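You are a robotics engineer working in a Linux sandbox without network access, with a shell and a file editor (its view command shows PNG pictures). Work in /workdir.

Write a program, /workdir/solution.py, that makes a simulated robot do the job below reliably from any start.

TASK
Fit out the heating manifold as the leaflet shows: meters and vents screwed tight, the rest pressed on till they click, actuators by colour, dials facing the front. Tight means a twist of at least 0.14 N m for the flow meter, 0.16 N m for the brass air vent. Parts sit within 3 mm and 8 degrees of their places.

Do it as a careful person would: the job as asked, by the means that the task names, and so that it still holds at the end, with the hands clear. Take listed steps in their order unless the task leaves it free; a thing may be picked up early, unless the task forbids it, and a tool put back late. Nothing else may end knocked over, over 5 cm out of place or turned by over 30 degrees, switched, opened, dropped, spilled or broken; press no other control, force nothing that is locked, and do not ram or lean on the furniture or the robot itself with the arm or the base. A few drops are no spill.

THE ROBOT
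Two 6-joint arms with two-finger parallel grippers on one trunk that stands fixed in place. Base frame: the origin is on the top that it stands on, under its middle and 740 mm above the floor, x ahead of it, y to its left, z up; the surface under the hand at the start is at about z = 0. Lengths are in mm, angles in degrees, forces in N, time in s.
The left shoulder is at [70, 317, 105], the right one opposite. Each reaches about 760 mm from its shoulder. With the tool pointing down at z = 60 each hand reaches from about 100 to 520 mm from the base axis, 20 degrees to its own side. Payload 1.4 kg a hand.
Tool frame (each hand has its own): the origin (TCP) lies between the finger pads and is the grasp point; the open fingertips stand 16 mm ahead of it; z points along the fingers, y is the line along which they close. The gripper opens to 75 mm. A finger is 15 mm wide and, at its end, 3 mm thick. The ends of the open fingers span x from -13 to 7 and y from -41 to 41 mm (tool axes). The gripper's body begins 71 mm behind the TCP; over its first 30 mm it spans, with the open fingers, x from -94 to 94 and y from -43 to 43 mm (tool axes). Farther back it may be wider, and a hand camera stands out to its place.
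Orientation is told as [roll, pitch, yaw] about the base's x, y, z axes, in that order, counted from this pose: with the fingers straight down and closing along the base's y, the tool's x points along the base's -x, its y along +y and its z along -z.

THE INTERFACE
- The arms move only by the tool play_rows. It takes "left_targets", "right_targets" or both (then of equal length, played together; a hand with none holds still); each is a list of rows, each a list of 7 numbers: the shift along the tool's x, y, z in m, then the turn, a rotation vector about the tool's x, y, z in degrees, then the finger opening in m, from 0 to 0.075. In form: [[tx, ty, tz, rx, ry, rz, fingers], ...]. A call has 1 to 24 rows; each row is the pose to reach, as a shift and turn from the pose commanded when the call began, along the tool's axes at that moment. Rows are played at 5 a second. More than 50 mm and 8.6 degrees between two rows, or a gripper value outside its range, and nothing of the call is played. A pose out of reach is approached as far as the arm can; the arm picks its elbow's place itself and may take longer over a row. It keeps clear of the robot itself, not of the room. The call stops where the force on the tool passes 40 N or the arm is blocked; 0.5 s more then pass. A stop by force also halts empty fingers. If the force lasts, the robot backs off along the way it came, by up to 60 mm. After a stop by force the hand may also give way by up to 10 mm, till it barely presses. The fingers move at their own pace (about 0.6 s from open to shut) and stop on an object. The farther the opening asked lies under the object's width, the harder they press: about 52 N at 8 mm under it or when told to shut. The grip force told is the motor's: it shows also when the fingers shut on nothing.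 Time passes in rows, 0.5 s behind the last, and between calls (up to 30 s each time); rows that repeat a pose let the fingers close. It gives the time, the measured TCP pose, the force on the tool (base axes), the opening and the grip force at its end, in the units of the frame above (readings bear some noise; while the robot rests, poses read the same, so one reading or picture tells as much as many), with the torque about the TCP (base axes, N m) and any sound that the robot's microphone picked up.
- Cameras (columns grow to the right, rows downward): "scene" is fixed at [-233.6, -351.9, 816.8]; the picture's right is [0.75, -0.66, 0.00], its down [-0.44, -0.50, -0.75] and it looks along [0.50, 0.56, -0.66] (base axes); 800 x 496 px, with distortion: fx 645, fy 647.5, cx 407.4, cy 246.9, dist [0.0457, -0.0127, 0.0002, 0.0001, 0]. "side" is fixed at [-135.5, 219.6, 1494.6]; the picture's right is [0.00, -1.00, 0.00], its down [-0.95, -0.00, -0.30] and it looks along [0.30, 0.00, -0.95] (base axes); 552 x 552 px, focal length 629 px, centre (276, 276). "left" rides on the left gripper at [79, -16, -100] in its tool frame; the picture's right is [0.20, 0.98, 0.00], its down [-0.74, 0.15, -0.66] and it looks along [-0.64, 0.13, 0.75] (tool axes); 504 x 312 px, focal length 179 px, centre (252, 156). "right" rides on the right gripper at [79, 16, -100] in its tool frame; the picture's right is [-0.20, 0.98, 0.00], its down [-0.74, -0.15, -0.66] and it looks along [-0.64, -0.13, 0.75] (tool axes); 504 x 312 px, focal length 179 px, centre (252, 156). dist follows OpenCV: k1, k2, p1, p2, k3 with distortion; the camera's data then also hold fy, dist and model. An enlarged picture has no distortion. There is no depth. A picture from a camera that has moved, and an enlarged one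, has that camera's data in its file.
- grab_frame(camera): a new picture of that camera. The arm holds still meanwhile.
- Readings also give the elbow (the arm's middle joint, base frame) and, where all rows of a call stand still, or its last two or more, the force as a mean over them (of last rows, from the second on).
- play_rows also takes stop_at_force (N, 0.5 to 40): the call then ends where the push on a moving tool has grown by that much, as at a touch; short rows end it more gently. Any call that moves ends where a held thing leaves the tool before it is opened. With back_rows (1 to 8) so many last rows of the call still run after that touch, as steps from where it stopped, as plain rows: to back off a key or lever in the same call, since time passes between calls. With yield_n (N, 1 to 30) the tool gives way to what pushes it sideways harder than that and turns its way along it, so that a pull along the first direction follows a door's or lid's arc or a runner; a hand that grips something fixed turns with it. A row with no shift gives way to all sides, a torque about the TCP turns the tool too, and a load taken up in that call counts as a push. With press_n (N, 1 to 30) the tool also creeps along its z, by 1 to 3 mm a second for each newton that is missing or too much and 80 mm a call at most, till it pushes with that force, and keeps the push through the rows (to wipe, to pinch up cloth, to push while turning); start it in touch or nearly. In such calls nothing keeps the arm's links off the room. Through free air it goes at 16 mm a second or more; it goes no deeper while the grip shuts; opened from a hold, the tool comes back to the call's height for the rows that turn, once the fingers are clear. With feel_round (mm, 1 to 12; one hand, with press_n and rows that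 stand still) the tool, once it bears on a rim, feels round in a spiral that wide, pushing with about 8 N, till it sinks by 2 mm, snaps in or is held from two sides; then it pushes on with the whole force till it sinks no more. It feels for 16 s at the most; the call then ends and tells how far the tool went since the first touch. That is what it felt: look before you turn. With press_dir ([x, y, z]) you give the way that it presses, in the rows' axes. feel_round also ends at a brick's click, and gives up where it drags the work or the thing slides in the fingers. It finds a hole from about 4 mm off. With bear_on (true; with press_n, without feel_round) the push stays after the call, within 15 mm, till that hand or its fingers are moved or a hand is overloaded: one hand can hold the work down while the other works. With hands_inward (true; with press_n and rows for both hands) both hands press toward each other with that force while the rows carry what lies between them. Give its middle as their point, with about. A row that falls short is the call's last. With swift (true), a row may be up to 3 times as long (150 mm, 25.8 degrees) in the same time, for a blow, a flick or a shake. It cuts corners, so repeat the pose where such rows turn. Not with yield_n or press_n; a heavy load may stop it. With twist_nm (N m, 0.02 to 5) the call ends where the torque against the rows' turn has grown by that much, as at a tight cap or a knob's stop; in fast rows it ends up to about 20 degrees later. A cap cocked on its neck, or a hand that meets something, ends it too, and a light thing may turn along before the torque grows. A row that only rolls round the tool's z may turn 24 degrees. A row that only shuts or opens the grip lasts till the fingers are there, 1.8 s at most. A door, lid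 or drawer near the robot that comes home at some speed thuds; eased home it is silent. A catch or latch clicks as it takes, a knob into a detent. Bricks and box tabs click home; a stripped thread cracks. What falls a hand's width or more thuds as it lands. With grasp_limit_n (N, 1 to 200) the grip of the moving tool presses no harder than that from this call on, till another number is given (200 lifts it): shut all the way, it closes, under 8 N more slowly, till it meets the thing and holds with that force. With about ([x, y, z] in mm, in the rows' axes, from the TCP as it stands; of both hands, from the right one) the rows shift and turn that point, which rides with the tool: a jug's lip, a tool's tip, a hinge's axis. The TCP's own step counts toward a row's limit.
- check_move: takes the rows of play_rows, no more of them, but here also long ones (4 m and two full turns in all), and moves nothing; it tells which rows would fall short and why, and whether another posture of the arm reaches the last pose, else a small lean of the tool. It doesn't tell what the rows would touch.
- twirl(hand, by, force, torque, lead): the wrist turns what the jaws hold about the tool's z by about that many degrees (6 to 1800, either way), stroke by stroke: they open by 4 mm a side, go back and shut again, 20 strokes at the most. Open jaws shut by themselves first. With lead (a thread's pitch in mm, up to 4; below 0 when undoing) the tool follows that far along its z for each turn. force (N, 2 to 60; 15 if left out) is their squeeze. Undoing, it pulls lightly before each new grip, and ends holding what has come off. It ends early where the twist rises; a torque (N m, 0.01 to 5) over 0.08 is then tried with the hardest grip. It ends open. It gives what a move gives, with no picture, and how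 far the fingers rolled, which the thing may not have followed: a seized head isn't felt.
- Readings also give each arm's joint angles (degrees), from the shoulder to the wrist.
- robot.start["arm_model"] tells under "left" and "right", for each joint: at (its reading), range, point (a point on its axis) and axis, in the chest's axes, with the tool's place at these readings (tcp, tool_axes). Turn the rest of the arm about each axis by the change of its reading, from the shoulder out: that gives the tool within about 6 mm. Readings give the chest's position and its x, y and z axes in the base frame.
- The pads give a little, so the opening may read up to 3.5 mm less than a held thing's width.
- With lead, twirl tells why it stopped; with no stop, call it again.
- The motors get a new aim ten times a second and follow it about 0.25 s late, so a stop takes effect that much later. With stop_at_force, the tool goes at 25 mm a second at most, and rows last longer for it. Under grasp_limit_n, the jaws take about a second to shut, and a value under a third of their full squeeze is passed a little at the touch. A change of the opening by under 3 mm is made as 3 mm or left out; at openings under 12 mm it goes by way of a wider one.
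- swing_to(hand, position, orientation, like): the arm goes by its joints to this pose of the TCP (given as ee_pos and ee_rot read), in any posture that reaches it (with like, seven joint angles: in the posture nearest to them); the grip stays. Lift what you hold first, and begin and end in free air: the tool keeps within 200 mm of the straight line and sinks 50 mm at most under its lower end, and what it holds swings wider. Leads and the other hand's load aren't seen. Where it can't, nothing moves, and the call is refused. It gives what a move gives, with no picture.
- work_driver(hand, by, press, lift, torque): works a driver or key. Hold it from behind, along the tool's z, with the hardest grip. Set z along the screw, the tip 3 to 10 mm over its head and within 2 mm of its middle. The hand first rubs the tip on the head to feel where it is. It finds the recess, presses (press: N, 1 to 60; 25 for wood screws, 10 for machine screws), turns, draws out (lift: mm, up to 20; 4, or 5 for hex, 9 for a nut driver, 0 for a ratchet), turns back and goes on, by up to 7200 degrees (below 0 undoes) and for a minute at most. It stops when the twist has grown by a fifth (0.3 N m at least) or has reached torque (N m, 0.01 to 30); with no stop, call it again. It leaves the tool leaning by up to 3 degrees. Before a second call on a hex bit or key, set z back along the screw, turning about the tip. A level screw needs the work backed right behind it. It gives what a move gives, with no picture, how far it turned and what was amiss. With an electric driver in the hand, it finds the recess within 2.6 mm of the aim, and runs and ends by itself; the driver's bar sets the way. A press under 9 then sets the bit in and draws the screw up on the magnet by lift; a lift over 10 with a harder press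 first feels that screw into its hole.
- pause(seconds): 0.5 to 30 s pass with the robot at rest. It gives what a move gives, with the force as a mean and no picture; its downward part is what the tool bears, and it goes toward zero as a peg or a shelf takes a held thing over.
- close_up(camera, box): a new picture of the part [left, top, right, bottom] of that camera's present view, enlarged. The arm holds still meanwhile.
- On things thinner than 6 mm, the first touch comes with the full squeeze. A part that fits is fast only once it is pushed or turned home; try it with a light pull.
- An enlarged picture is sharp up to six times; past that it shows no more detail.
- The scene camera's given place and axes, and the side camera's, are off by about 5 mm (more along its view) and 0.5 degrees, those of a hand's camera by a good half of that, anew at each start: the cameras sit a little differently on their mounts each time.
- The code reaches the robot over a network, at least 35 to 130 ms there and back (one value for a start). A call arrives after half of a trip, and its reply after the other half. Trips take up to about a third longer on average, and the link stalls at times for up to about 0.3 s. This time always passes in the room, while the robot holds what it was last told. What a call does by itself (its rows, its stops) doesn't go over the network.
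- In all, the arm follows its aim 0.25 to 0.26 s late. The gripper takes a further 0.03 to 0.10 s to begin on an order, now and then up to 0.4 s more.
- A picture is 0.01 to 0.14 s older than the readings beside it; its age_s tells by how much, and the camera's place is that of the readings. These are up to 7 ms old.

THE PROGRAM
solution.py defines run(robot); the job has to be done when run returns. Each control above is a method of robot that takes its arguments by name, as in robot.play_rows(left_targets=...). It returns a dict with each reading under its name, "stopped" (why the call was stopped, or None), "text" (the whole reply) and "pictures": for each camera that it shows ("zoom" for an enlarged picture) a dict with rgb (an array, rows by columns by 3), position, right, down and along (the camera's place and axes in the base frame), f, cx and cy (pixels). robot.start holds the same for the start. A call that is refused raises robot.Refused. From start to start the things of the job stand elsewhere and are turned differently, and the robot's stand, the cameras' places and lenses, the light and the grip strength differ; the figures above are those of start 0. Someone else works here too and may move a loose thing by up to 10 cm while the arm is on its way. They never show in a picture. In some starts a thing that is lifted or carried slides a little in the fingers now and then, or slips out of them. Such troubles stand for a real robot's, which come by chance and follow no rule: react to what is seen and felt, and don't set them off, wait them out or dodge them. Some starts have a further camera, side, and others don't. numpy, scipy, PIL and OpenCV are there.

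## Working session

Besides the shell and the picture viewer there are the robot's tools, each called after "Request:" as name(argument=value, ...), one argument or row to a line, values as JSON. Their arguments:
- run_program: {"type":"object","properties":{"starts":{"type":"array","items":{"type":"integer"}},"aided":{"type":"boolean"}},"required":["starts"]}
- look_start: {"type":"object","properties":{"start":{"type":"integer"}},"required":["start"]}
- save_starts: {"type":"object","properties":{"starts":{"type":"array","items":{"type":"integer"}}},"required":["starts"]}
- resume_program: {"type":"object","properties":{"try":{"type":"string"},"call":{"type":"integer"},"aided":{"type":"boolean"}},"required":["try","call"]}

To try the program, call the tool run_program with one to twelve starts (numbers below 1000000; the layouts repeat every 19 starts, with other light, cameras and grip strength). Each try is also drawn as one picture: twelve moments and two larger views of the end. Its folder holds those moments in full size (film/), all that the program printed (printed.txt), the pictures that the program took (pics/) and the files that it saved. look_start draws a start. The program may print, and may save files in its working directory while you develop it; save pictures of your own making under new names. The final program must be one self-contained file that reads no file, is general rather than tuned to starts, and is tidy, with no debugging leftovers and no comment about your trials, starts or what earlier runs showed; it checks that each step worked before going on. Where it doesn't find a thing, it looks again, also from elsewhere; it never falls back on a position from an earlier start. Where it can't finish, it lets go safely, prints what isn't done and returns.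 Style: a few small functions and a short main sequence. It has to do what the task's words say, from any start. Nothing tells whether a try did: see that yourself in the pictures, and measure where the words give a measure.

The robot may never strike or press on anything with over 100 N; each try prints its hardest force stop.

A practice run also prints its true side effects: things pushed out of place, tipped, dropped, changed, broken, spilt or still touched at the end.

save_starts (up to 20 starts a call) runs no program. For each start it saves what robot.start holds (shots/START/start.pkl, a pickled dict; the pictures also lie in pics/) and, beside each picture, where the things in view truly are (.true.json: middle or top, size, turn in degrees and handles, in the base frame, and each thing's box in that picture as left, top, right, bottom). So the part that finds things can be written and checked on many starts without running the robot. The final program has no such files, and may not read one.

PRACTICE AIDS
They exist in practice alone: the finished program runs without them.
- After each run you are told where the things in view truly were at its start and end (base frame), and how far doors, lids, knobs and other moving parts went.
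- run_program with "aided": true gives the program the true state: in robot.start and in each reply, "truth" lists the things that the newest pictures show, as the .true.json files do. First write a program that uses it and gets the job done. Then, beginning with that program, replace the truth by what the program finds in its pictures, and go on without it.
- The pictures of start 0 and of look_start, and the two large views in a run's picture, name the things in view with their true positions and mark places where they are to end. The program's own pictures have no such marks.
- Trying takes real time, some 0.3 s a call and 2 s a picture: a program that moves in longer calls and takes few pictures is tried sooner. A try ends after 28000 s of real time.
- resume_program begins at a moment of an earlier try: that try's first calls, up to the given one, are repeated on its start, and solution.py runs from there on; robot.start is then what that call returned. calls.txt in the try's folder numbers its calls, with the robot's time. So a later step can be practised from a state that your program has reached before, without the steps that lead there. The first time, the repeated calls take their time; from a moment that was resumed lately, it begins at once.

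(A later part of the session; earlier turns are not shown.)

View /workdir/tmp/sides0.png

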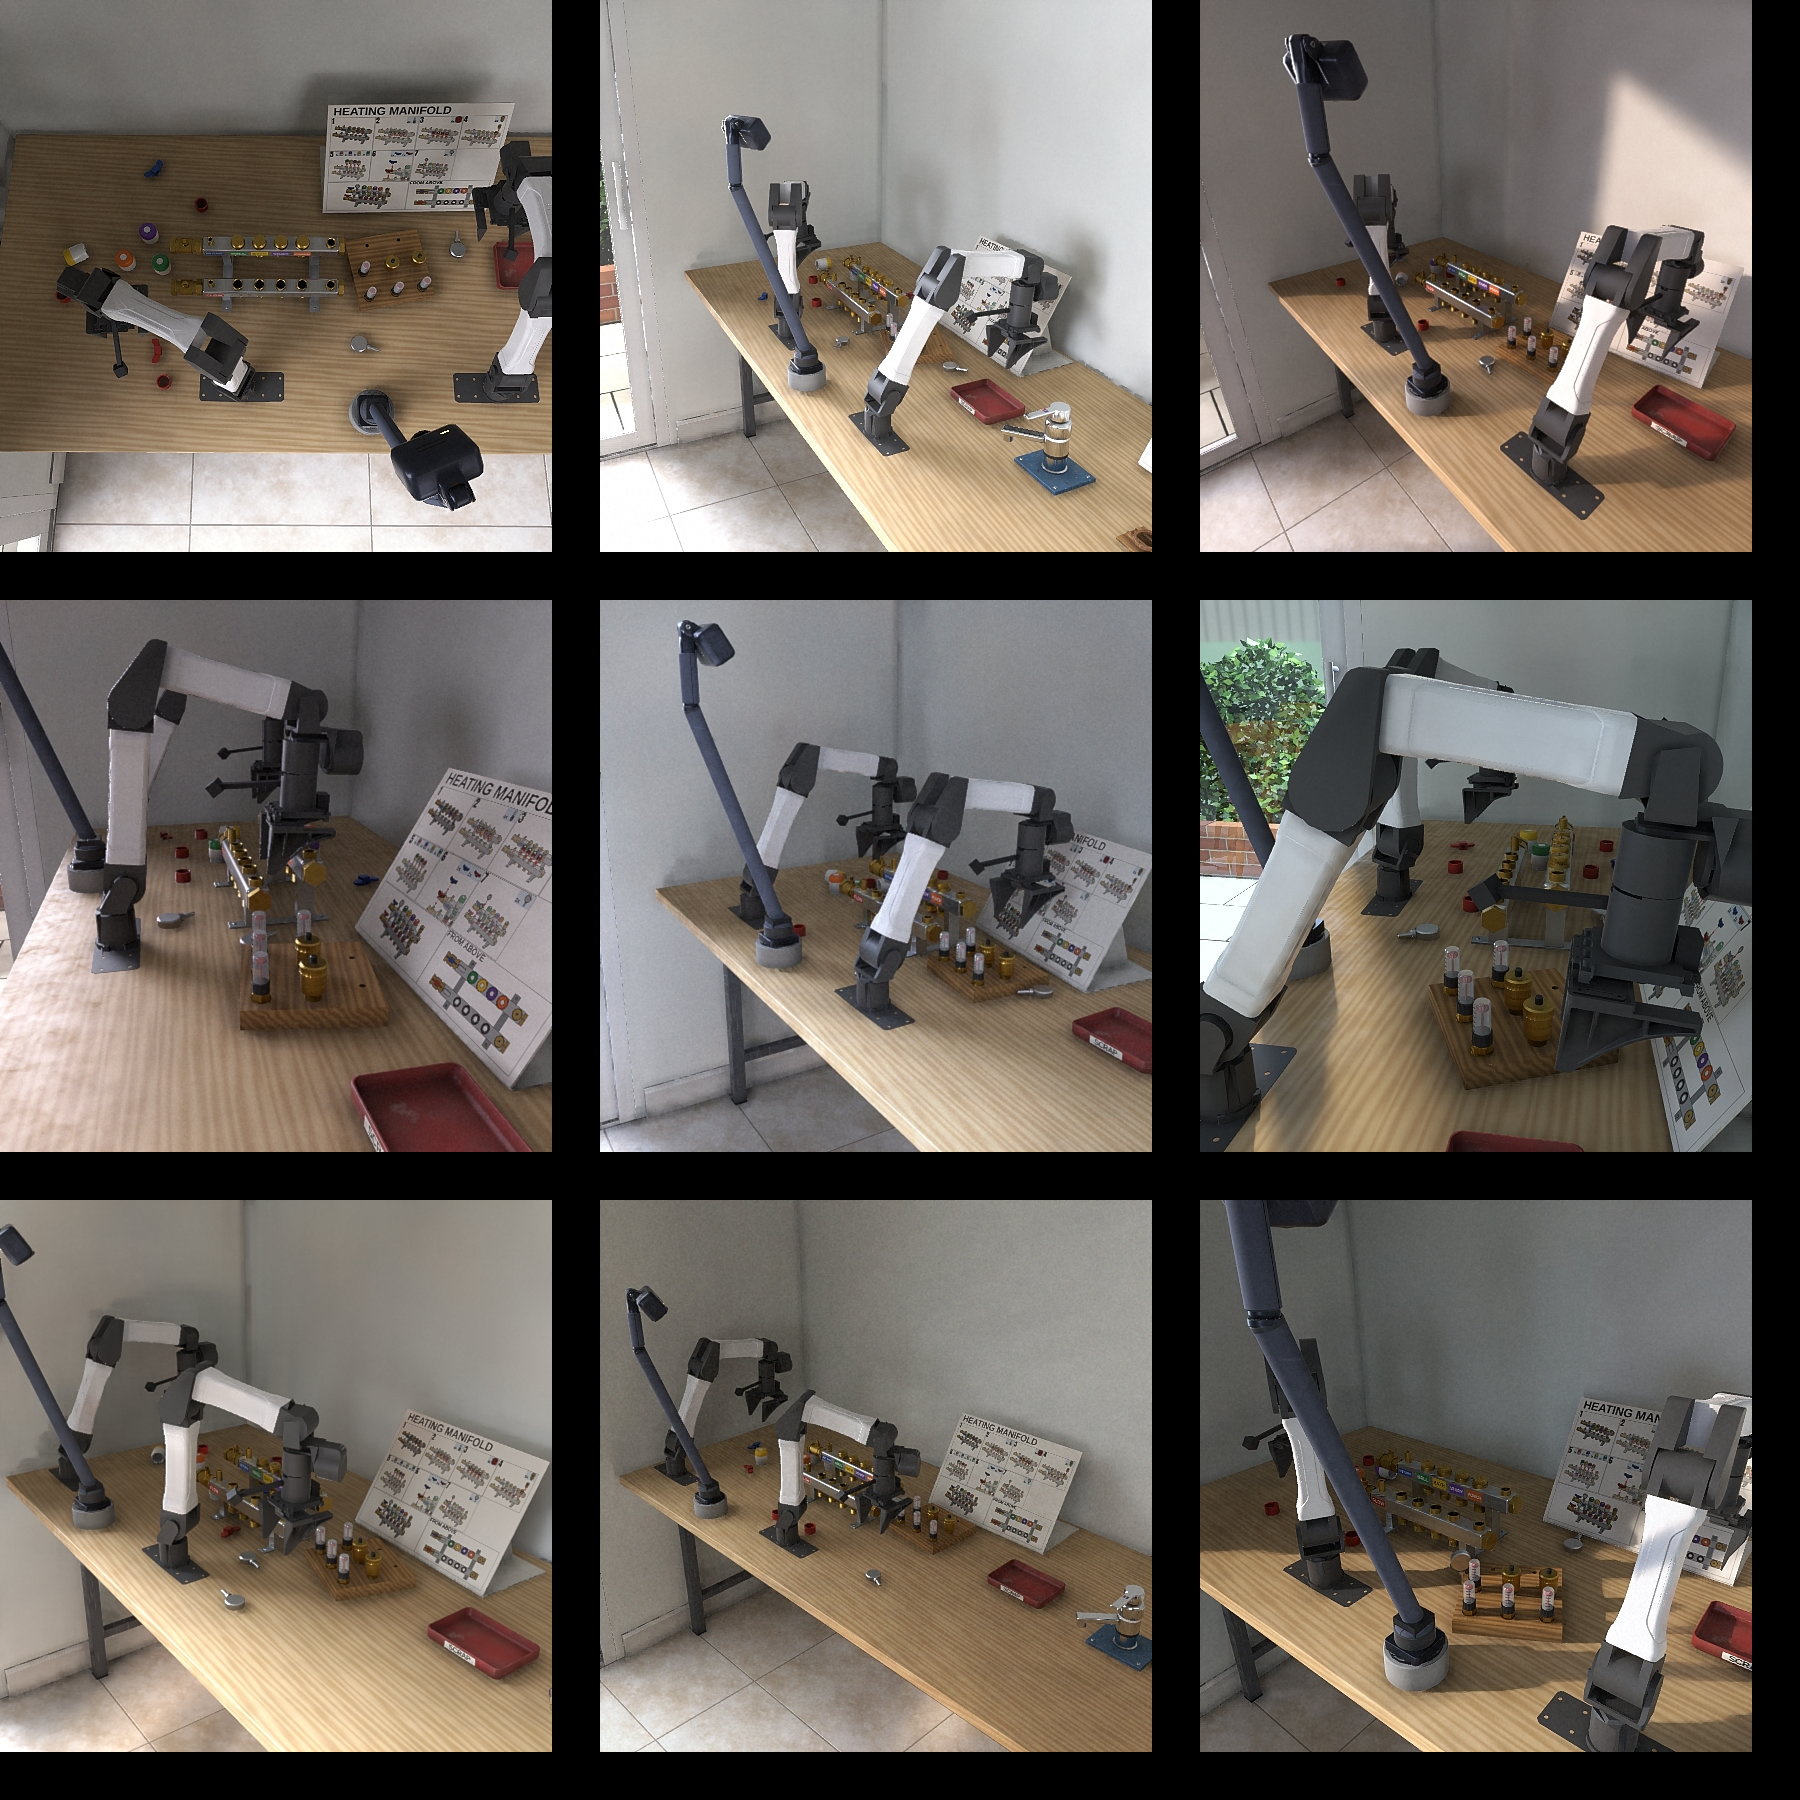

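```bash
cd /workdir; python3 -c "
import json,glob
for s in range(19):
    seen={}
    for f in sorted(glob.glob(f'shots/{s}/pics/*.true.json')):
        for t in json.load(open(f))['things']:
            seen[(t['name'],tuple(t['centre']))]=t
    print('start',s,len(seen))
    for k,t in seen.items():
        print('   ',t['name'][:14].ljust(14),[int(v) for v in t['centre']],int(t['yaw']),t['tilt'], {k:v for k,v in t.items() if k not in ('name','centre','yaw','tilt','box','size','foot_top_z')} or '', end=';')
    print()
" | sed 's/  */ /g'
```

```text
start 0 16
 flow meter [274, -5, 53] -79 0 ; flow meter [287, -70, 53] -79 0 ; flow meter [299, -134, 53] -79 0 ; flow meter [336, 7, 53] -79 0 ; red locking co [272, 581, 11] 39 0 ; red locking co [69, 483, 11] -146 0 ; red locking co [278, 741, 11] 90 0 ; red locking co [521, 413, 11] 2 0 ; brass air vent [349, -57, 52] -79 0 ; brass air vent [362, -122, 52] -79 0 ; green actuator [354, 503, 26] -101 0 ; yellow actuato [382, 718, 21] 117 90 ; purple actuato [436, 539, 26] -75 0 ; orange actuato [365, 592, 26] -108 0 ; red valve hand [143, 505, 9] -176 90 ; blue valve han [621, 540, 9] 140 90 ;
start 1 16
 flow meter [313, 130, 53] -107 0 ; flow meter [294, 67, 53] -107 0 ; flow meter [274, 4, 53] -107 0 ; flow meter [374, 111, 53] -107 0 ; red locking co [296, 691, 11] -148 0 ; red locking co [125, 426, 11] 54 0 ; red locking co [226, 485, 11] -59 0 ; red locking co [186, 767, 11] -169 0 ; brass air vent [355, 48, 52] -107 0 ; brass air vent [336, -15, 52] -107 0 ; green actuator [322, 517, 26] -56 0 ; yellow actuato [384, 804, 21] -3 90 ; purple actuato [445, 557, 21] 51 90 ; orange actuato [448, 659, 26] -78 0 ; red valve hand [536, 404, 9] -78 90 ; blue valve han [87, 620, 9] -126 90 ;
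start 2 16
 flow meter [267, -2, 53] -87 0 ; flow meter [270, -68, 53] -87 0 ; flow meter [273, -134, 53] -87 0 ; flow meter [331, 1, 53] -87 0 ; red locking co [112, 721, 11] 6 0 ; red locking co [460, 513, 11] 157 0 ; red locking co [540, 390, 11] -53 0 ; red locking co [169, 267, 11] 124 0 ; brass air vent [334, -65, 52] -87 0 ; brass air vent [337, -131, 52] -87 0 ; green actuator [338, 468, 26] -96 0 ; yellow actuato [400, 788, 21] 91 90 ; purple actuato [442, 584, 26] -65 0 ; orange actuato [287, 580, 21] 52 90 ; red valve hand [524, 642, 9] 151 90 ; blue valve han [450, 387, 9] -95 90 ;
start 3 16
 flow meter [265, -436, 53] -100 0 ; flow meter [254, -501, 53] -100 0 ; flow meter [243, -566, 53] -100 0 ; flow meter [328, -446, 53] -100 0 ; red locking co [190, 170, 11] -164 0 ; red locking co [430, 252, 11] -125 0 ; red locking co [251, 337, 11] 164 0 ; red locking co [181, -12, 11] 35 0 ; brass air vent [317, -512, 52] -100 0 ; brass air vent [306, -577, 52] -100 0 ; green actuator [271, 113, 26] -61 0 ; yellow actuato [323, 283, 21] -17 90 ; purple actuato [478, 60, 26] -101 0 ; orange actuato [508, 201, 26] -52 0 ; red valve hand [156, 352, 9] 105 90 ; blue valve han [545, -119, 9] 20 90 ;
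start 4 16
 flow meter [271, -240, 53] -96 0 ; flow meter [264, -305, 53] -96 0 ; flow meter [257, -371, 53] -96 0 ; flow meter [334, -246, 53] -96 0 ; red locking co [103, 119, 11] -7 0 ; red locking co [446, 363, 11] 126 0 ; red locking co [676, 324, 11] 119 0 ; brass air vent [328, -312, 52] -96 0 ; brass air vent [321, -377, 52] -96 0 ; green actuator [353, 279, 26] -112 0 ; yellow actuato [374, 435, 21] -69 90 ; purple actuato [464, 293, 21] -12 90 ; orange actuato [338, 365, 26] -88 0 ; red valve hand [484, 67, 9] -25 90 ; blue valve han [454, 230, 9] 3 90 ; dial thermomet [128, -161, 7] 109 91 ;
start 5 16
 flow meter [254, -88, 53] -65 0 ; flow meter [282, -147, 53] -65 0 ; flow meter [310, -207, 53] -65 0 ; flow meter [312, -60, 53] -65 0 ; red locking co [436, 484, 11] 159 0 ; red locking co [219, 259, 11] 87 0 ; red locking co [148, 467, 11] -108 0 ; red locking co [476, 690, 11] 46 0 ; brass air vent [340, -120, 52] -65 0 ; brass air vent [368, -180, 52] -65 0 ; green actuator [328, 525, 26] -60 0 ; yellow actuato [291, 643, 26] -83 0 ; purple actuato [592, 446, 21] 61 90 ; orange actuato [378, 642, 26] -97 0 ; red valve hand [132, 641, 9] -160 90 ; blue valve han [497, 552, 9] 116 90 ;
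start 6 16
 flow meter [318, -493, 53] -108 0 ; flow meter [298, -556, 53] -108 0 ; flow meter [277, -618, 53] -108 0 ; flow meter [379, -512, 53] -108 0 ; red locking co [214, -112, 11] 81 0 ; red locking co [585, 43, 11] -17 0 ; red locking co [462, 259, 11] -32 0 ; red locking co [504, 51, 11] 32 0 ; brass air vent [358, -575, 52] -108 0 ; brass air vent [338, -638, 52] -108 0 ; green actuator [322, -54, 26] -64 0 ; yellow actuato [320, 271, 21] 54 90 ; purple actuato [501, -27, 26] -124 0 ; orange actuato [371, 134, 26] -119 0 ; red valve hand [231, -259, 9] 15 90 ; blue valve han [423, -99, 9] 128 90 ;
start 7 16
 flow meter [336, -484, 53] -93 0 ; flow meter [332, -549, 53] -93 0 ; flow meter [328, -615, 53] -93 0 ; flow meter [399, -487, 53] -93 0 ; red locking co [380, 93, 11] -70 0 ; red locking co [138, -305, 11] 4 0 ; red locking co [604, -112, 11] -66 0 ; red locking co [119, -175, 11] 172 0 ; brass air vent [396, -553, 52] -93 0 ; brass air vent [392, -619, 52] -93 0 ; green actuator [456, -33, 26] -120 0 ; yellow actuato [313, 164, 26] -88 0 ; purple actuato [458, 45, 26] -82 0 ; orange actuato [385, 18, 26] -107 0 ; red valve hand [245, 143, 9] -108 90 ; blue valve han [373, 284, 9] -163 90 ;
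start 8 16
 flow meter [127, -4, 53] -61 0 ; flow meter [160, -62, 53] -61 0 ; flow meter [192, -119, 53] -61 0 ; flow meter [183, 27, 53] -61 0 ; red locking co [420, 640, 11] 53 0 ; red locking co [181, 363, 11] -170 0 ; red locking co [154, 627, 11] 26 0 ; red locking co [497, 663, 11] 173 0 ; brass air vent [215, -30, 52] -61 0 ; brass air vent [248, -88, 52] -61 0 ; green actuator [469, 400, 26] -74 0 ; yellow actuato [435, 766, 21] 76 90 ; purple actuato [464, 552, 21] 90 90 ; orange actuato [370, 566, 26] -89 0 ; red valve hand [270, 578, 9] 73 90 ; blue valve han [575, 318, 9] -116 90 ;
start 9 16
 flow meter [256, -467, 53] -89 0 ; flow meter [257, -533, 53] -89 0 ; flow meter [258, -599, 53] -89 0 ; flow meter [320, -466, 53] -89 0 ; red locking co [575, 149, 11] -100 0 ; red locking co [98, -151, 11] -160 0 ; red locking co [159, -154, 11] -27 0 ; red locking co [94, 38, 11] -70 0 ; brass air vent [321, -532, 52] -89 0 ; brass air vent [322, -598, 52] -89 0 ; green actuator [299, 12, 21] -58 90 ; yellow actuato [375, 172, 21] 10 90 ; purple actuato [463, 62, 26] -95 0 ; orange actuato [437, -10, 26] -57 0 ; red valve hand [232, 226, 9] 9 90 ; blue valve han [517, -13, 9] 90 90 ;
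start 10 16
 flow meter [159, -30, 53] -92 0 ; flow meter [157, -96, 53] -92 0 ; flow meter [155, -162, 53] -92 0 ; flow meter [223, -33, 53] -92 0 ; red locking co [190, 803, 11] -38 0 ; red locking co [227, 556, 11] 111 0 ; red locking co [290, 659, 11] -89 0 ; red locking co [12, 513, 11] -132 0 ; brass air vent [221, -98, 52] -92 0 ; brass air vent [219, -164, 52] -92 0 ; green actuator [366, 534, 21] 177 90 ; yellow actuato [460, 696, 21] 170 90 ; purple actuato [476, 541, 21] 163 90 ; orange actuato [362, 649, 26] -121 0 ; red valve hand [620, 346, 9] 113 90 ; blue valve han [514, 291, 9] 16 90 ;
start 11 16
 flow meter [274, -365, 53] -93 0 ; flow meter [271, -431, 53] -93 0 ; flow meter [268, -497, 53] -93 0 ; flow meter [338, -368, 53] -93 0 ; red locking co [361, 207, 11] -19 0 ; red locking co [176, -44, 11] -165 0 ; red locking co [238, -147, 11] 80 0 ; red locking co [450, 32, 11] -65 0 ; brass air vent [335, -434, 52] -93 0 ; brass air vent [332, -500, 52] -93 0 ; green actuator [364, 131, 26] -109 0 ; yellow actuato [490, 231, 21] -10 90 ; purple actuato [563, 91, 21] -166 90 ; orange actuato [262, 193, 26] -86 0 ; red valve hand [296, 100, 9] -112 90 ; blue valve han [346, 350, 9] -126 90 ;
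start 12 16
 flow meter [257, -533, 53] -90 0 ; flow meter [257, -599, 53] -90 0 ; flow meter [256, -665, 53] -90 0 ; flow meter [321, -533, 53] -90 0 ; red locking co [614, 0, 11] -97 0 ; red locking co [398, 221, 11] -164 0 ; red locking co [134, -250, 11] -103 0 ; red locking co [56, -169, 11] 91 0 ; brass air vent [321, -599, 52] -90 0 ; brass air vent [320, -665, 52] -90 0 ; green actuator [334, -19, 26] -112 0 ; yellow actuato [532, 272, 21] 80 90 ; purple actuato [438, -85, 21] 84 90 ; orange actuato [410, 48, 26] -76 0 ; red valve hand [102, 112, 9] -135 90 ; blue valve han [320, 196, 9] 30 90 ;
start 13 16
 flow meter [170, 64, 53] -101 0 ; flow meter [158, -1, 53] -101 0 ; flow meter [146, -66, 53] -101 0 ; flow meter [233, 52, 53] -101 0 ; red locking co [157, 426, 11] 108 0 ; red locking co [145, 605, 11] -96 0 ; red locking co [155, 362, 11] 150 0 ; brass air vent [221, -13, 52] -101 0 ; brass air vent [209, -78, 52] -101 0 ; green actuator [362, 516, 26] -59 0 ; yellow actuato [407, 741, 21] -114 90 ; purple actuato [510, 522, 21] -42 90 ; orange actuato [382, 647, 26] -99 0 ; red valve hand [294, 631, 9] 2 90 ; blue valve han [471, 641, 9] -145 90 ; dial thermomet [164, 107, 7] 119 91 ;
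start 14 16
 flow meter [324, -413, 53] -93 0 ; flow meter [321, -479, 53] -93 0 ; flow meter [317, -545, 53] -93 0 ; flow meter [388, -416, 53] -93 0 ; red locking co [242, 394, 11] 169 0 ; red locking co [21, 100, 11] -2 0 ; red locking co [248, -124, 11] -103 0 ; red locking co [332, 48, 11] -51 0 ; brass air vent [385, -482, 52] -93 0 ; brass air vent [381, -548, 52] -93 0 ; green actuator [282, 154, 26] -95 0 ; yellow actuato [441, 294, 21] 116 90 ; purple actuato [581, 33, 26] -125 0 ; orange actuato [428, 98, 21] 41 90 ; red valve hand [512, 31, 9] -114 90 ; blue valve han [220, 279, 9] -114 90 ;
start 15 16
 flow meter [262, -409, 53] -90 0 ; flow meter [262, -475, 53] -90 0 ; flow meter [262, -541, 53] -90 0 ; flow meter [326, -409, 53] -90 0 ; red locking co [201, -1, 11] -146 0 ; red locking co [548, 77, 11] -132 0 ; red locking co [43, 90, 11] -172 0 ; red locking co [352, 277, 11] 52 0 ; brass air vent [326, -475, 52] -90 0 ; brass air vent [326, -541, 52] -90 0 ; green actuator [311, 84, 21] 11 90 ; yellow actuato [271, 242, 26] -94 0 ; purple actuato [450, 105, 26] -78 0 ; orange actuato [384, 180, 26] -109 0 ; red valve hand [200, 68, 9] 20 90 ; blue valve han [423, 241, 9] 8 90 ;
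start 16 16
 flow meter [165, -481, 53] -112 0 ; flow meter [141, -542, 53] -112 0 ; flow meter [116, -603, 53] -112 0 ; flow meter [225, -505, 53] -112 0 ; red locking co [446, -74, 11] -51 0 ; red locking co [207, 138, 11] -172 0 ; red locking co [225, -228, 11] 165 0 ; red locking co [223, -33, 11] -163 0 ; brass air vent [200, -566, 52] -112 0 ; brass air vent [175, -627, 52] -112 0 ; green actuator [363, -7, 21] 175 90 ; yellow actuato [295, 136, 21] 38 90 ; purple actuato [562, -37, 26] -60 0 ; orange actuato [406, 117, 26] -75 0 ; red valve hand [537, 229, 9] -157 90 ; blue valve han [119, -83, 9] -65 90 ;
start 17 16
 flow meter [193, 87, 53] -118 0 ; flow meter [163, 29, 53] -118 0 ; flow meter [132, -30, 53] -118 0 ; flow meter [250, 57, 53] -118 0 ; red locking co [115, 551, 11] -114 0 ; red locking co [299, 813, 11] -179 0 ; red locking co [142, 266, 11] 98 0 ; red locking co [583, 592, 11] 161 0 ; brass air vent [219, -1, 52] -118 0 ; brass air vent [188, -59, 52] -118 0 ; green actuator [298, 512, 26] -123 0 ; yellow actuato [276, 651, 21] 14 90 ; purple actuato [486, 487, 21] -86 90 ; orange actuato [403, 568, 26] -105 0 ; red valve hand [216, 742, 9] -22 90 ; blue valve han [442, 736, 9] 115 90 ;
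start 18 16
 flow meter [203, -217, 53] -84 0 ; flow meter [210, -283, 53] -84 0 ; flow meter [217, -349, 53] -84 0 ; flow meter [266, -211, 53] -84 0 ; red locking co [614, 434, 11] 164 0 ; red locking co [328, 365, 11] -67 0 ; red locking co [185, 322, 11] 118 0 ; red locking co [336, 294, 11] 173 0 ; brass air vent [273, -276, 52] -84 0 ; brass air vent [280, -342, 52] -84 0 ; green actuator [417, 257, 26] -101 0 ; yellow actuato [297, 528, 21] 61 90 ; purple actuato [452, 324, 26] -110 0 ; orange actuato [258, 344, 26] -63 0 ; red valve hand [152, 424, 9] -157 90 ; blue valve han [566, 342, 9] 44 90 ;
```

Request:
look_start(
  start=16,
)

```text
time: 0.0
left_ee_pos: [397.8, 295.4, 106.7]
left_ee_rot: [-0.5, 0.7, 0.0]
left_ft_force: [0.5, -0.3, 0.0]
left_wrist_torque: [0.01, 0.01, 0.0]
left_width: 75.0
left_grasp_force: 0.1
left_joint angles: [0.5, 25.2, 0.0, 77.9, 77.5, 89.5, 0.5]
left_elbow: [193.1, 299.1, 344.1]
right_ee_pos: [305.6, -296.1, 124.2]
right_ee_rot: [0.4, 1.3, -0.3]
right_ft_force: [1.1, 0.4, 0.5]
right_wrist_torque: [0.01, 0.0, 0.03]
right_width: 75.0
right_grasp_force: 0.1
right_joint angles: [0.5, 5.0, 0.0, 99.9, 76.5, 89.6, 0.8]
right_elbow: [103.0, -299.8, 368.1]
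chest position: [-0.0, -0.1, 105.0]
chest axes: [[1.0, 0.0, 0.0], [0.0, 1.0, 0.0], [0.0, 0.0, 1.0]]
pictures: runs/003_start16/pics/000_scene.png, runs/003_start16/pics/000_right.png, runs/003_start16/pics/000_left.png, runs/003_start16/pics/000_side.png
```

View /workdir/runs/003_start16/pics/000_scene.png

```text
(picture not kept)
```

```bash
cd /workdir; grep -l dial shots/*/pics/*.true.json; grep -h -o '{"name": "dial[^}]*}' shots/*/pics/*.true.json; python3 -c "
import json,glob
names=set()
for f in glob.glob('shots/*/pics/*.true.json'):
    for t in json.load(open(f))['things']: names.add((t['name'],tuple(t['size'])))
for n in sorted(names): print(n)
"; cat runs/002_start0/calls.txt; pip list 2>/dev/null
```

```text
shots/13/pics/000_left.true.json
shots/13/pics/000_right.true.json
shots/13/pics/000_scene.true.json
shots/13/pics/000_side.true.json
shots/4/pics/000_left.true.json
shots/4/pics/000_right.true.json
shots/4/pics/000_scene.true.json
shots/4/pics/000_side.true.json
{"name": "dial thermometer", "centre": [164.0, 107.0, 7.0], "size": [40.0, 15.0, 71.0], "yaw": 119.0, "tilt": 91, "foot_top_z": [0.0, 15.0]}
{"name": "dial thermometer", "centre": [164.0, 107.0, 7.0], "size": [40.0, 15.0, 71.0], "yaw": 119.0, "tilt": 91, "foot_top_z": [0.0, 15.0]}
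{"name": "dial thermometer", "centre": [164.0, 107.0, 7.0], "size": [40.0, 15.0, 71.0], "yaw": 119.0, "tilt": 91, "foot_top_z": [0.0, 15.0], "box": [316, 327, 339, 354]}
{"name": "dial thermometer", "centre": [164.0, 107.0, 7.0], "size": [40.0, 15.0, 71.0], "yaw": 119.0, "tilt": 91, "foot_top_z": [0.0, 15.0]}
{"name": "dial thermometer", "centre": [128.0, -161.0, 7.0], "size": [40.0, 15.0, 71.0], "yaw": 109.0, "tilt": 91, "foot_top_z": [0.0, 15.0]}
{"name": "dial thermometer", "centre": [128.0, -161.0, 7.0], "size": [40.0, 15.0, 71.0], "yaw": 109.0, "tilt": 91, "foot_top_z": [0.0, 15.0]}
{"name": "dial thermometer", "centre": [128.0, -161.0, 7.0], "size": [40.0, 15.0, 71.0], "yaw": 109.0, "tilt": 91, "foot_top_z": [0.0, 15.0], "box": [402, 341, 427, 367]}
{"name": "dial thermometer", "centre": [128.0, -161.0, 7.0], "size": [40.0, 15.0, 71.0], "yaw": 109.0, "tilt": 91, "foot_top_z": [0.0, 15.0]}
('blue valve handle', (60.0, 18.0, 23.0))
('brass air vent', (34.0, 34.0, 65.0))
('dial thermometer', (40.0, 15.0, 71.0))
('flow meter', (25.0, 25.0, 70.0))
('green actuator', (42.0, 42.0, 52.0))
('orange actuator', (42.0, 42.0, 52.0))
('purple actuator', (42.0, 42.0, 52.0))
('red locking collar', (33.0, 33.0, 22.0))
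('red valve handle', (60.0, 18.0, 23.0))
('yellow actuator', (42.0, 42.0, 52.0))
1 0.1 s close_up
2 0.1 s close_up
3 0.2 s close_up
4 0.3 s close_up
5 0.3 s close_up
6 0.4 s close_up
7 0.5 s close_up
8 0.5 s close_up
9 0.6 s close_up
10 0.7 s close_up
11 0.7 s close_up
```

```bash
cd /workdir; cat > tmp/k0.py <<'EOF'
import pickle, numpy as np
from scipy.spatial.transform import Rotation as Rot
np.set_printoptions(precision=2,suppress=True,linewidth=200)
def canon(m,q):
    P=np.array(m['point']);A=np.array(m['axis']);d=np.radians(np.array(q)-m['at'])
    R=np.eye(3);t=np.zeros(3);out=[]
    for i in range(7):
        out.append((R@P[i]+t,R@A[i]))
        if np.linalg.norm(A[i])==0: continue
        Ri=Rot.from_rotvec(A[i]/np.linalg.norm(A[i])*d[i]).as_matrix()
        t=t+R@(P[i]-Ri@P[i]); R=R@Ri
    return out,R@m['tcp']+t,R@np.array(m['tool_axes']).T
for s in (0,3,12):
    d=pickle.load(open(f'shots/{s}/start.pkl','rb'))
    for h in ('left','right'):
        o,p,R=canon(d['arm_model'][h],[0,0,0,90,90,90,0])
        print(s,h,d['arm_model'][h]['range'])
        for a in o: print('  ',a[0],a[1])
        print('  tcp',p,R.ravel())
        pic=d['pictures'][h]
        Rt=Rot.from_euler('xyz',d[h+'_ee_rot'],degrees=True).as_matrix()@np.diag([-1,1,-1])
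        print('  cam',Rt.T@(pic['position']-d[h+'_ee_pos']),(Rt.T@np.array([pic['right'],pic['down'],pic['along']]).T).T.round(4).tolist(),pic['f'])
EOF
python3 tmp/k0.py
```

```text
0 left [[-148.0, 173.0], [-88.0, 118.0], [0.0, 0.0], [2.0, 175.0], [-88.0, 88.0], [2.0, 178.0], [-118.0, 118.0]]
   [ 60.  300.  -40.9] [ 0.  0. -1.]
   [ 79.96 300.     0.  ] [0. 1. 0.]
   [ 79.96 300.     0.  ] [0. 0. 0.]
   [ 79.97 299.97 264.08] [ 0.  1. -0.]
   [324.99 299.92 324.09] [0. 1. 0.]
   [364.47 299.96 250.04] [ 1. -0.  0.]
   [324.97 299.97 214.78] [-0.  0.  1.]
  tcp [280.97 299.97  83.77] [-1.  0.  0.  0.  1. -0.  0. -0. -1.]
  cam [ 79.17 -16.76 -99.18] [[0.2023, 0.9794, -0.0011], [-0.7386, 0.1519, -0.6568], [-0.6429, 0.1336, 0.7541]] 178.8
0 right [[-148.0, 173.0], [-88.0, 118.0], [0.0, 0.0], [2.0, 175.0], [-88.0, 88.0], [2.0, 178.0], [-118.0, 118.0]]
   [  60.  -300.   -40.9] [0. 0. 1.]
   [  80.   -299.94   -0.  ] [-0.  1.  0.]
   [  80.   -299.94   -0.  ] [0. 0. 0.]
   [  79.96 -299.99  264.04] [-0.  1.  0.]
   [ 324.97 -299.99  323.97] [-0.  1. -0.]
   [ 364.5  -299.95  249.97] [-1. -0.  0.]
   [ 324.98 -299.95  214.71] [-0.  0. -1.]
  tcp [ 280.99 -299.97   83.64] [-1.  0. -0. -0.  1.  0.  0.  0. -1.]
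  cam [  78.98   17.03 -101.05] [[-0.2039, 0.979, 0.0001], [-0.7388, -0.1539, -0.6562], [-0.6424, -0.1338, 0.7545]] 178.8
3 left [[-148.0, 173.0], [-88.0, 118.0], [0.0, 0.0], [2.0, 175.0], [-88.0, 88.0], [2.0, 178.0], [-118.0, 118.0]]
   [ 60.  300.  -40.9] [ 0.  0. -1.]
   [ 80.   299.98  -0.  ] [-0.  1.  0.]
   [ 80.   299.98   0.  ] [0. 0. 0.]
   [ 80.05 299.99 264.  ] [-0.  1.  0.]
   [325.02 300.03 324.02] [-0.  1.  0.]
   [364.47 300.07 250.03] [ 1.  0. -0.]
   [325.   300.02 214.71] [0. 0. 1.]
  tcp [280.98 300.04  83.68] [-1. -0. -0. -0.  1. -0.  0. -0. -1.]
  cam [ 78.32 -16.92 -99.33] [[0.2039, 0.979, 0.0015], [-0.7376, 0.1547, -0.6572], [-0.6437, 0.1329, 0.7537]] 178.8
3 right [[-148.0, 173.0], [-88.0, 118.0], [0.0, 0.0], [2.0, 175.0], [-88.0, 88.0], [2.0, 178.0], [-118.0, 118.0]]
   [  60.  -300.   -40.9] [0. 0. 1.]
   [  80.   -300.01   -0.  ] [-0.  1.  0.]
   [  80.   -300.01   -0.  ] [0. 0. 0.]
   [  80.   -299.95  264.07] [-0.  1.  0.]
   [ 325.02 -299.99  324.06] [-0.  1. -0.]
   [ 364.52 -299.99  250.09] [-1. -0. -0.]
   [ 324.98 -299.94  214.74] [ 0.  0. -1.]
  tcp [ 280.96 -300.     83.77] [-1. -0.  0. -0.  1.  0. -0.  0. -1.]
  cam [  79.26   16.46 -100.93] [[-0.2023, 0.9792, 0.0004], [-0.7386, -0.1523, -0.6568], [-0.6431, -0.1332, 0.754]] 178.8
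12 left [[-148.0, 173.0], [-88.0, 118.0], [0.0, 0.0], [2.0, 175.0], [-88.0, 88.0], [2.0, 178.0], [-118.0, 118.0]]
   [ 60.  300.  -40.9] [ 0.  0. -1.]
   [ 80.   299.99   0.  ] [-0.  1.  0.]
   [ 80.   299.99   0.  ] [0. 0. 0.]
   [ 79.99 299.93 263.99] [-0.  1.  0.]
   [325.01 299.96 324.04] [-0.  1. -0.]
   [364.54 300.01 249.98] [ 1.  0. -0.]
   [325.02 300.02 214.73] [0. 0. 1.]
  tcp [281.04 300.    83.7 ] [-1. -0. -0. -0.  1. -0.  0. -0. -1.]
  cam [ 79.02 -17.03 -98.96] [[0.2017, 0.9795, -0.0015], [-0.7397, 0.1514, -0.6556], [-0.642, 0.1334, 0.755]] 178.8
12 right [[-148.0, 173.0], [-88.0, 118.0], [0.0, 0.0], [2.0, 175.0], [-88.0, 88.0], [2.0, 178.0], [-118.0, 118.0]]
   [  60.  -300.   -40.9] [0. 0. 1.]
   [  80.02 -299.97    0.  ] [-0.  1.  0.]
   [  80.02 -299.97    0.  ] [0. 0. 0.]
   [  79.99 -299.95  264.08] [-0.  1. -0.]
   [ 324.94 -299.99  324.  ] [-0.  1. -0.]
   [ 364.49 -300.02  250.02] [-1. -0.  0.]
   [ 324.97 -300.04  214.69] [-0. -0. -1.]
  tcp [ 280.98 -300.07   83.77] [-1.  0. -0.  0.  1. -0.  0.  0. -1.]
  cam [  79.44   17.24 -101.1 ] [[-0.2039, 0.979, -0.0001], [-0.7396, -0.1541, -0.6552], [-0.6415, -0.1334, 0.7555]] 178.8
```

```bash
mkdir -p /workdir/dev && cd /workdir && cat > dev/kin.py <<'EOF'
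import numpy as np
from scipy.spatial.transform import Rotation as Rot
UP=np.array([0,0,1.])
DOWN=np.diag([-1.,1,-1])
def rot(axis,deg): 
    a=np.asarray(axis,float); return Rot.from_rotvec(a/np.linalg.norm(a)*np.radians(deg)).as_matrix()
def rx(d): return rot([1,0,0],d)
def ry(d): return rot([0,1,0],d)
def rz(d): return rot([0,0,1],d)
def pose(R=np.eye(3),p=(0,0,0)):
    T=np.eye(4);T[:3,:3]=R;T[:3,3]=p;return T
inv=np.linalg.inv
LO=np.array([-148,-88,2,-88,2,-118.]);HI=np.array([173,118,175,88,178,118.])
SIDE={'left':-1,'right':1}
def fk(h,q,frames=False):
    s=SIDE[h]
    T1=pose(rz(s*q[0]),(60,-300*s,105))
    T2=T1@pose(ry(q[1]),(20,0,0))
    T3=T2@pose(ry(q[2]-90),(0,0,264))
    T4=T3@pose(ry(q[3]-90),(245,0,60))
    T5=T4@pose(rx(-s*(q[4]-90)),(0,0,-74))
    T6=T5@pose(rz(-s*q[5]))
    T=T6@pose(DOWN,(-44,0,-166.3))
    return [T1,T2,T3,T4,T5,T6,T] if frames else T
def ik(h,T):
    s=SIDE[h]
    W=(T@[-44,0,-166.3,1])[:3]-(60,-300*s,105)
    a=np.degrees(np.arctan2(W[1],W[0]))
    M=rz(-a)@T[:3,:3]@DOWN
    p,r,y=Rot.from_matrix(M).as_euler('YXZ',degrees=True)
    u=np.hypot(W[0],W[1])-20+74*np.sin(np.radians(p)); v=W[2]+74*np.cos(np.radians(p))
    d=np.hypot(u,v); L=np.hypot(245,60)
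    c=(d*d-264**2-L*L)/(2*264*L)
    if abs(c)>1: return None
    e=np.arccos(c)
    q2=np.degrees(np.arctan2(u,v)-np.arctan2(L*np.sin(e),264+L*np.cos(e)))
    q3=np.degrees(e+np.arctan2(60,245))
    return np.array([s*a,q2,q3,p+180-q2-q3,90-s*r,-s*y])
def margin(h,T):
    q=ik(h,T)
    return -99 if q is None else min((q-LO).min(),(HI-q).min())
def read_pose(r,h):
    return pose(Rot.from_euler('xyz',r[h+'_ee_rot'],degrees=True).as_matrix()@DOWN,r[h+'_ee_pos'])
def read_q(r,h): return np.delete(np.array(r[h+'_joint angles'],float),2)
EOF
cat > tmp/k1.py <<'EOF'
import sys,pickle; sys.path.insert(0,'dev')
from kin import *
np.set_printoptions(precision=2,suppress=True,linewidth=200)
for s in (0,3,12):
    d=pickle.load(open(f'shots/{s}/start.pkl','rb'))
    for h in SIDE:
        T=read_pose(d,h);q=read_q(d,h)
        D=inv(T)@fk(h,q)
        print(D[:3,3],Rot.from_matrix(D[:3,:3]).as_rotvec(degrees=True),ik(h,T)-q)
# manifold triangulation
import json,cv2
def ray(f,uv):
    c=json.load(open(f)); d=np.array(c['along'])+np.array(c['right'])*(uv[0]-c['cx'])/c['f']+np.array(c['down'])*(uv[1]-c['cy'])/c.get('fy',c['f'])
    return np.array(c['position']),d/np.linalg.norm(d)
def tri(rays):
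    A=sum(np.eye(3)-np.outer(d,d) for p,d in rays);b=sum((np.eye(3)-np.outer(d,d))@p for p,d in rays)
    x=np.linalg.solve(A,b);return x,[np.linalg.norm(np.cross(x-p,d)) for p,d in rays]
for n,a,b in [('m1',(276,207),(214,315)),('m2',(321,242),(274,315)),('m3',(369,278),(333,315)),('m4',(420,317),(392,315)),('vf',(491,372),(470,316)),('vr',(592,264),(472,197)),('df',(222,148),(140,309)),('dr',(315,59),(139,189)),('a1',(370,103),(213,196)),('a4',(519,204),(394,197)),('hf',(173,122),(71,312)),('hr',(264,35),(68,194))]:
    print(n,*tri([ray('runs/002_start0/pics/005_zoom.json',a),ray('runs/002_start0/pics/011_zoom.json',b)]))
EOF
python3 tmp/k1.py
```

```text
[-0.18  0.02 -0.1 ] [-0.08 -0.03 -0.  ] [-0.04  0.05 -0.02  0.05 -0.02 -0.04]
[ 0.15 -0.24  0.34] [0.02 0.1  0.  ] [ 0.03 -0.06 -0.01 -0.03 -0.02  0.03]
[ 0.03 -0.16  0.12] [ 0.09  0.   -0.1 ] [ 0.03  0.01 -0.04  0.03  0.09 -0.07]
[ 0.09 -0.12 -0.06] [0.01 0.01 0.  ] [ 0.02  0.01 -0.   -0.02 -0.01  0.02]
[0.11 0.14 0.17] [-0.01  0.01 -0.  ] [ 0.02  0.03 -0.08  0.05 -0.01  0.02]
[ 0.39 -0.11  0.07] [0.01 0.04 0.01] [ 0.05 -0.   -0.02  0.02 -0.04  0.04]
m1 [277.23 311.68 106.57] [np.float64(4.0352276045387105), np.float64(4.035227604538781)]
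m2 [277.18 261.77 106.78] [np.float64(4.273566638009515), np.float64(4.273566638009503)]
m3 [277.62 212.52 106.82] [np.float64(4.040253919479224), np.float64(4.040253919479237)]
m4 [278.41 163.22 105.7 ] [np.float64(3.8067051139594357), np.float64(3.8067051139595134)]
vf [278.53  97.92 104.75] [np.float64(3.386667229142205), np.float64(3.38666722914227)]
vr [369.4   98.14 142.92] [np.float64(4.369797370896459), np.float64(4.369797370896458)]
df [276.45 371.59 124.95] [np.float64(4.188173281465457), np.float64(4.188173281465476)]
dr [367.53 372.65 161.03] [np.float64(5.111443604685427), np.float64(5.111443604685395)]
a1 [365.61 311.59 154.86] [np.float64(3.440010036399103), np.float64(3.4400100363991237)]
a4 [365.72 162.74 154.32] [np.float64(3.349860843080587), np.float64(3.349860843080525)]
hf [275.41 429.9  116.17] [np.float64(5.06468736252482), np.float64(5.064687362524833)]
hr [366.09 431.82 152.81] [np.float64(4.9898005484276275), np.float64(4.989800548427583)]
```

```bash
cd /workdir && cat > dev/mot.py <<'EOF'
from kin import *
import pickle
LOG=[]
class Arm:
    def __init__(s,robot,h):
        s.robot=robot;s.h=h;s.r=robot.start;s.cmd=read_pose(s.r,h);s.grip=75
    def sync(s):
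        T=s.cmd
        e=Rot.from_matrix(T[:3,:3]@DOWN).as_euler('xyz',degrees=True)
        s.r=s.robot.swing_to(hand=s.h,position=T[:3,3].tolist(),orientation=e.tolist()); return s.r
    def play(s,Ts,grip=None,**kw):
        if grip is not None: s.grip=grip
        for i in range(0,len(Ts),24):
            rows=[]
            for T in Ts[i:i+24]:
                D=inv(s.cmd)@T
                rows.append([*(D[:3,3]/1000),*Rot.from_matrix(D[:3,:3]).as_rotvec(degrees=True),s.grip/1000])
            s.r=s.robot.play_rows(**{s.h+'_targets':rows},**kw)
            s.cmd=Ts[i:i+24][-1]
            if s.r['stopped']: print('STOP',s.r['stopped']);break
        return s.r
    def line(s,T,mm=30,deg=6,hold=0,**kw):
        D=inv(s.cmd)@T;v=Rot.from_matrix(D[:3,:3]).as_rotvec()
        n=int(max(1,np.ceil(max(np.linalg.norm(D[:3,3])/mm,np.degrees(np.linalg.norm(v))/deg))))
        return s.play([s.cmd@pose(Rot.from_rotvec(v*k/n).as_matrix(),D[:3,3]*k/n) for k in range(1,n+1)]+[T]*hold,**kw)
    def joints(s,q,**kw):
        q0=ik(s.h,s.cmd);n=1
        while True:
            Ts=[fk(s.h,q0+(q-q0)*k/n) for k in range(n+1)]
            if all(np.linalg.norm((a-b)[:3,3])<45 and Rot.from_matrix(a[:3,:3].T@b[:3,:3]).magnitude()<np.radians(8) for a,b in zip(Ts,Ts[1:])): break
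            n+=1
        return s.play(Ts[1:],**kw)
    def go(s,T,**kw):
        q=ik(s.h,T); assert margin(s.h,T)>0,(q,T)
        return s.joints(q,**kw)
    def err(s):
        T=read_pose(s.r,s.h)
        return (T-s.cmd)[:3,3].round(1),Rot.from_matrix(T[:3,:3]@s.cmd[:3,:3].T).as_rotvec(degrees=True).round(1),(read_q(s.r,s.h)-ik(s.h,s.cmd)).round(1)
def tool(p,azim=0,lean=0,roll=0):
    return pose(rz(azim)@ry(-lean)@rz(roll)@DOWN,p)
EOF
cat > solution.py <<'EOF'
import sys,os,time
sys.path.insert(0,'/workdir/dev')
from mot import *
def run(robot):
    print(os.getcwd(), os.listdir('.'))
    L=Arm(robot,'left');R=Arm(robot,'right')
    t=time.time()
    r=L.sync();print(r['text'],list(r['pictures']),L.err(),time.time()-t)
    r=R.sync();print(R.err())
    t=time.time()
    r=L.go(tool([230,560,260],55,30));print(r['text'],list(r),list(r['pictures']),L.err(),time.time()-t)
    r=L.go(tool([250,300,260],0,30));print(L.err())
    t=time.time()
    r=robot.grab_frame(camera='left');print(r['text'],list(r['pictures']),time.time()-t)
    r=robot.close_up(camera='left',box=[126,40,378,196]);print(r['text'],time.time()-t)
    r=L.go(tool([270,240,190],0,20));print(L.err())
    r=robot.grab_frame(camera='left')
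    r=robot.close_up(camera='left',box=[126,40,378,196])
    r=robot.close_up(camera='left',box=[210,100,294,152])
    print(robot.check_move(left_targets=[[0,0,0.5,0,0,0,0.075]])['text'])
    print(robot.check_move(left_targets=[[0,0,0.01,0,0,0,0.075]])['text'])
    for roll in (0,90,-90):
        r=R.go(tool([250,-160,160],35,10,roll));print(R.err())
        robot.close_up(camera='scene',box=[480,180,800,496])
        robot.close_up(camera='side',box=[350,200,500,350])
EOF
```

```text
(no output)
```

Request:
run_program(
  starts=[0],
)

```text
start 0: the program ran to its end; ended at 18 s after 21 calls; force stops 0; side effects: none; picture: runs/004_start0/film.png
truly, at the start (base frame, mm): flow meter middle [274.0, -5.0, 53.0], turned -79.0 degrees; flow meter middle [287.0, -70.0, 53.0], turned -79.0 degrees; flow meter middle [299.0, -134.0, 53.0], turned -79.0 degrees; flow meter middle [336.0, 7.0, 53.0], turned -79.0 degrees; red locking collar middle [272.0, 581.0, 11.0], turned 39.0 degrees; red locking collar middle [69.0, 483.0, 11.0], turned -146.0 degrees; red locking collar middle [278.0, 741.0, 11.0], turned 90.0 degrees; red locking collar middle [521.0, 413.0, 11.0], turned 2.0 degrees; brass air vent middle [349.0, -57.0, 52.0], turned -79.0 degrees; brass air vent middle [362.0, -122.0, 52.0], turned -79.0 degrees; green actuator middle [354.0, 503.0, 26.0], turned -101.0 degrees; yellow actuator middle [382.0, 718.0, 21.0], turned 117.0 degrees; purple actuator middle [436.0, 539.0, 26.0], turned -75.0 degrees; orange actuator middle [365.0, 592.0, 26.0], turned -108.0 degrees; red valve handle middle [143.0, 505.0, 9.0], turned -176.0 degrees; blue valve handle middle [621.0, 540.0, 9.0], turned 140.0 degrees
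truly, at the end (base frame, mm): flow meter middle [274.0, -5.0, 53.0], turned -79.0 degrees; flow meter middle [287.0, -70.0, 53.0], turned -79.0 degrees; flow meter middle [299.0, -134.0, 53.0], turned -79.0 degrees; flow meter middle [336.0, 7.0, 53.0], turned -79.0 degrees; red locking collar middle [272.0, 581.0, 11.0], turned 39.0 degrees; red locking collar middle [69.0, 483.0, 11.0], turned -146.0 degrees; red locking collar middle [278.0, 741.0, 11.0], turned 90.0 degrees; red locking collar middle [521.0, 413.0, 11.0], turned 2.0 degrees; brass air vent middle [349.0, -57.0, 52.0], turned -79.0 degrees; brass air vent middle [362.0, -122.0, 52.0], turned -79.0 degrees; green actuator middle [354.0, 503.0, 26.0], turned -101.0 degrees; yellow actuator middle [382.0, 718.0, 21.0], turned 117.0 degrees; purple actuator middle [436.0, 539.0, 26.0], turned -75.0 degrees; orange actuator middle [365.0, 592.0, 26.0], turned -108.0 degrees; red valve handle middle [143.0, 505.0, 9.0], turned -176.0 degrees; blue valve handle middle [621.0, 540.0, 9.0], turned 140.0 degrees

left_elbow: [75.2, 325.8, 368.9]
right_ee_pos: [396.9, -295.8, 119.3]
right_ee_rot: [0.3, 1.9, -0.3]
right_ft_force: [0.7, -0.6, -0.1]
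right_wrist_torque: [0.0, 0.01, -0.04]
right_width: 75.0
right_grasp_force: 0.0
right_joint angles: [0.4, 26.4, 0.0, 73.7, 81.9, 89.7, 0.7]
right_elbow: [197.2, -299.1, 342.0]
chest position: [-0.2, -0.1, 105.0]
chest axes: [[1.0, 0.0, 0.0], [0.0, 1.0, 0.0], [0.0, 0.0, 1.0]] [] (array([0., 0., 0.]), array([0., 0., 0.]), array([ 0. , -0. ,  0. , -0.1,  0. ,  0. ])) 0.19332337379455566
(array([0. , 0.2, 0. ]), array([0., 0., 0.]), array([-0. ,  0.1,  0. ,  0. ,  0. , -0. ]))
time: 3.7
left_ee_pos: [226.7, 561.6, 252.9]
left_ee_rot: [0.8, -28.3, 54.4]
left_ft_force: [-0.6, -0.7, -2.1]
left_wrist_torque: [0.01, 0.02, -0.03]
left_width: 75.0
left_grasp_force: 0.0
left_joint angles: [-57.5, -1.9, 0.0, 78.2, 75.4, 89.3, -2.7]
left_elbow: [65.9, 308.9, 368.8]
right_ee_pos: [396.9, -295.8, 119.3]
right_ee_rot: [0.3, 1.9, -0.3]
right_ft_force: [0.1, 0.2, -0.2]
right_wrist_torque: [0.01, -0.02, 0.03]
right_width: 75.0
right_grasp_force: 0.2
right_joint angles: [0.4, 26.4, 0.0, 73.7, 81.9, 89.7, 0.7]
right_elbow: [197.2, -299.1, 342.0]
left joints allow a turn about the tool's z of: [120.0, -120.0]
chest position: [-0.2, -0.1, 105.0]
chest axes: [[1.0, 0.0, 0.0], [0.0, 1.0, 0.0], [0.0, 0.0, 1.0]] ['stopped', 'text', 'time', 'left_ee_pos', 'left_ee_rot', 'left_ft_force', 'left_wrist_torque', 'left_width', 'left_grasp_force', 'left_joint angles', 'left_elbow', 'right_ee_pos', 'right_ee_rot', 'right_ft_force', 'right_wrist_torque', 'right_width', 'right_grasp_force', 'right_joint angles', 'right_elbow', "left joints allow a turn about the tool's z of", 'chest position', 'chest axes', 'pictures'] [] (array([-3.3,  1.6, -7.1]), array([-1. ,  1.6, -0.2]), array([-0.4,  0.8,  0.5,  0.4,  0.4, -0.9])) 0.4866800308227539
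(array([ 5.2, -0.9,  2.4]), array([-0.2, -0.7, -0.6]), array([ 0. ,  0.6, -0.6, -0.7, -0.4, -0.4]))
taken ['left'] 0.5943648815155029
2.00 times; it has an f, cx and cy of its own 0.8361830711364746
(array([-0.4, -2.4,  3.7]), array([-0.2,  0. , -0.7]), array([ 0.5,  0.2, -1. ,  0.7, -0.2, -0.1]))
every row is in reach
every row is in reach
(array([-0.1,  0.4,  1.5]), array([0. , 0.3, 0.2]), array([-0. ,  0.2, -0.6,  0.6, -0.2, -0.2]))
(array([0.1, 0.6, 0.3]), array([ 0.3,  0.3, -0.5]), array([-0.2,  0.3, -0.3,  0.1, -0.3,  0.4]))
(array([1.5, 0.6, 0.5]), array([-0.2, -0.1,  0.6]), array([ 0.1,  0.4, -0.4,  0. ,  0.1, -0.6]))
```

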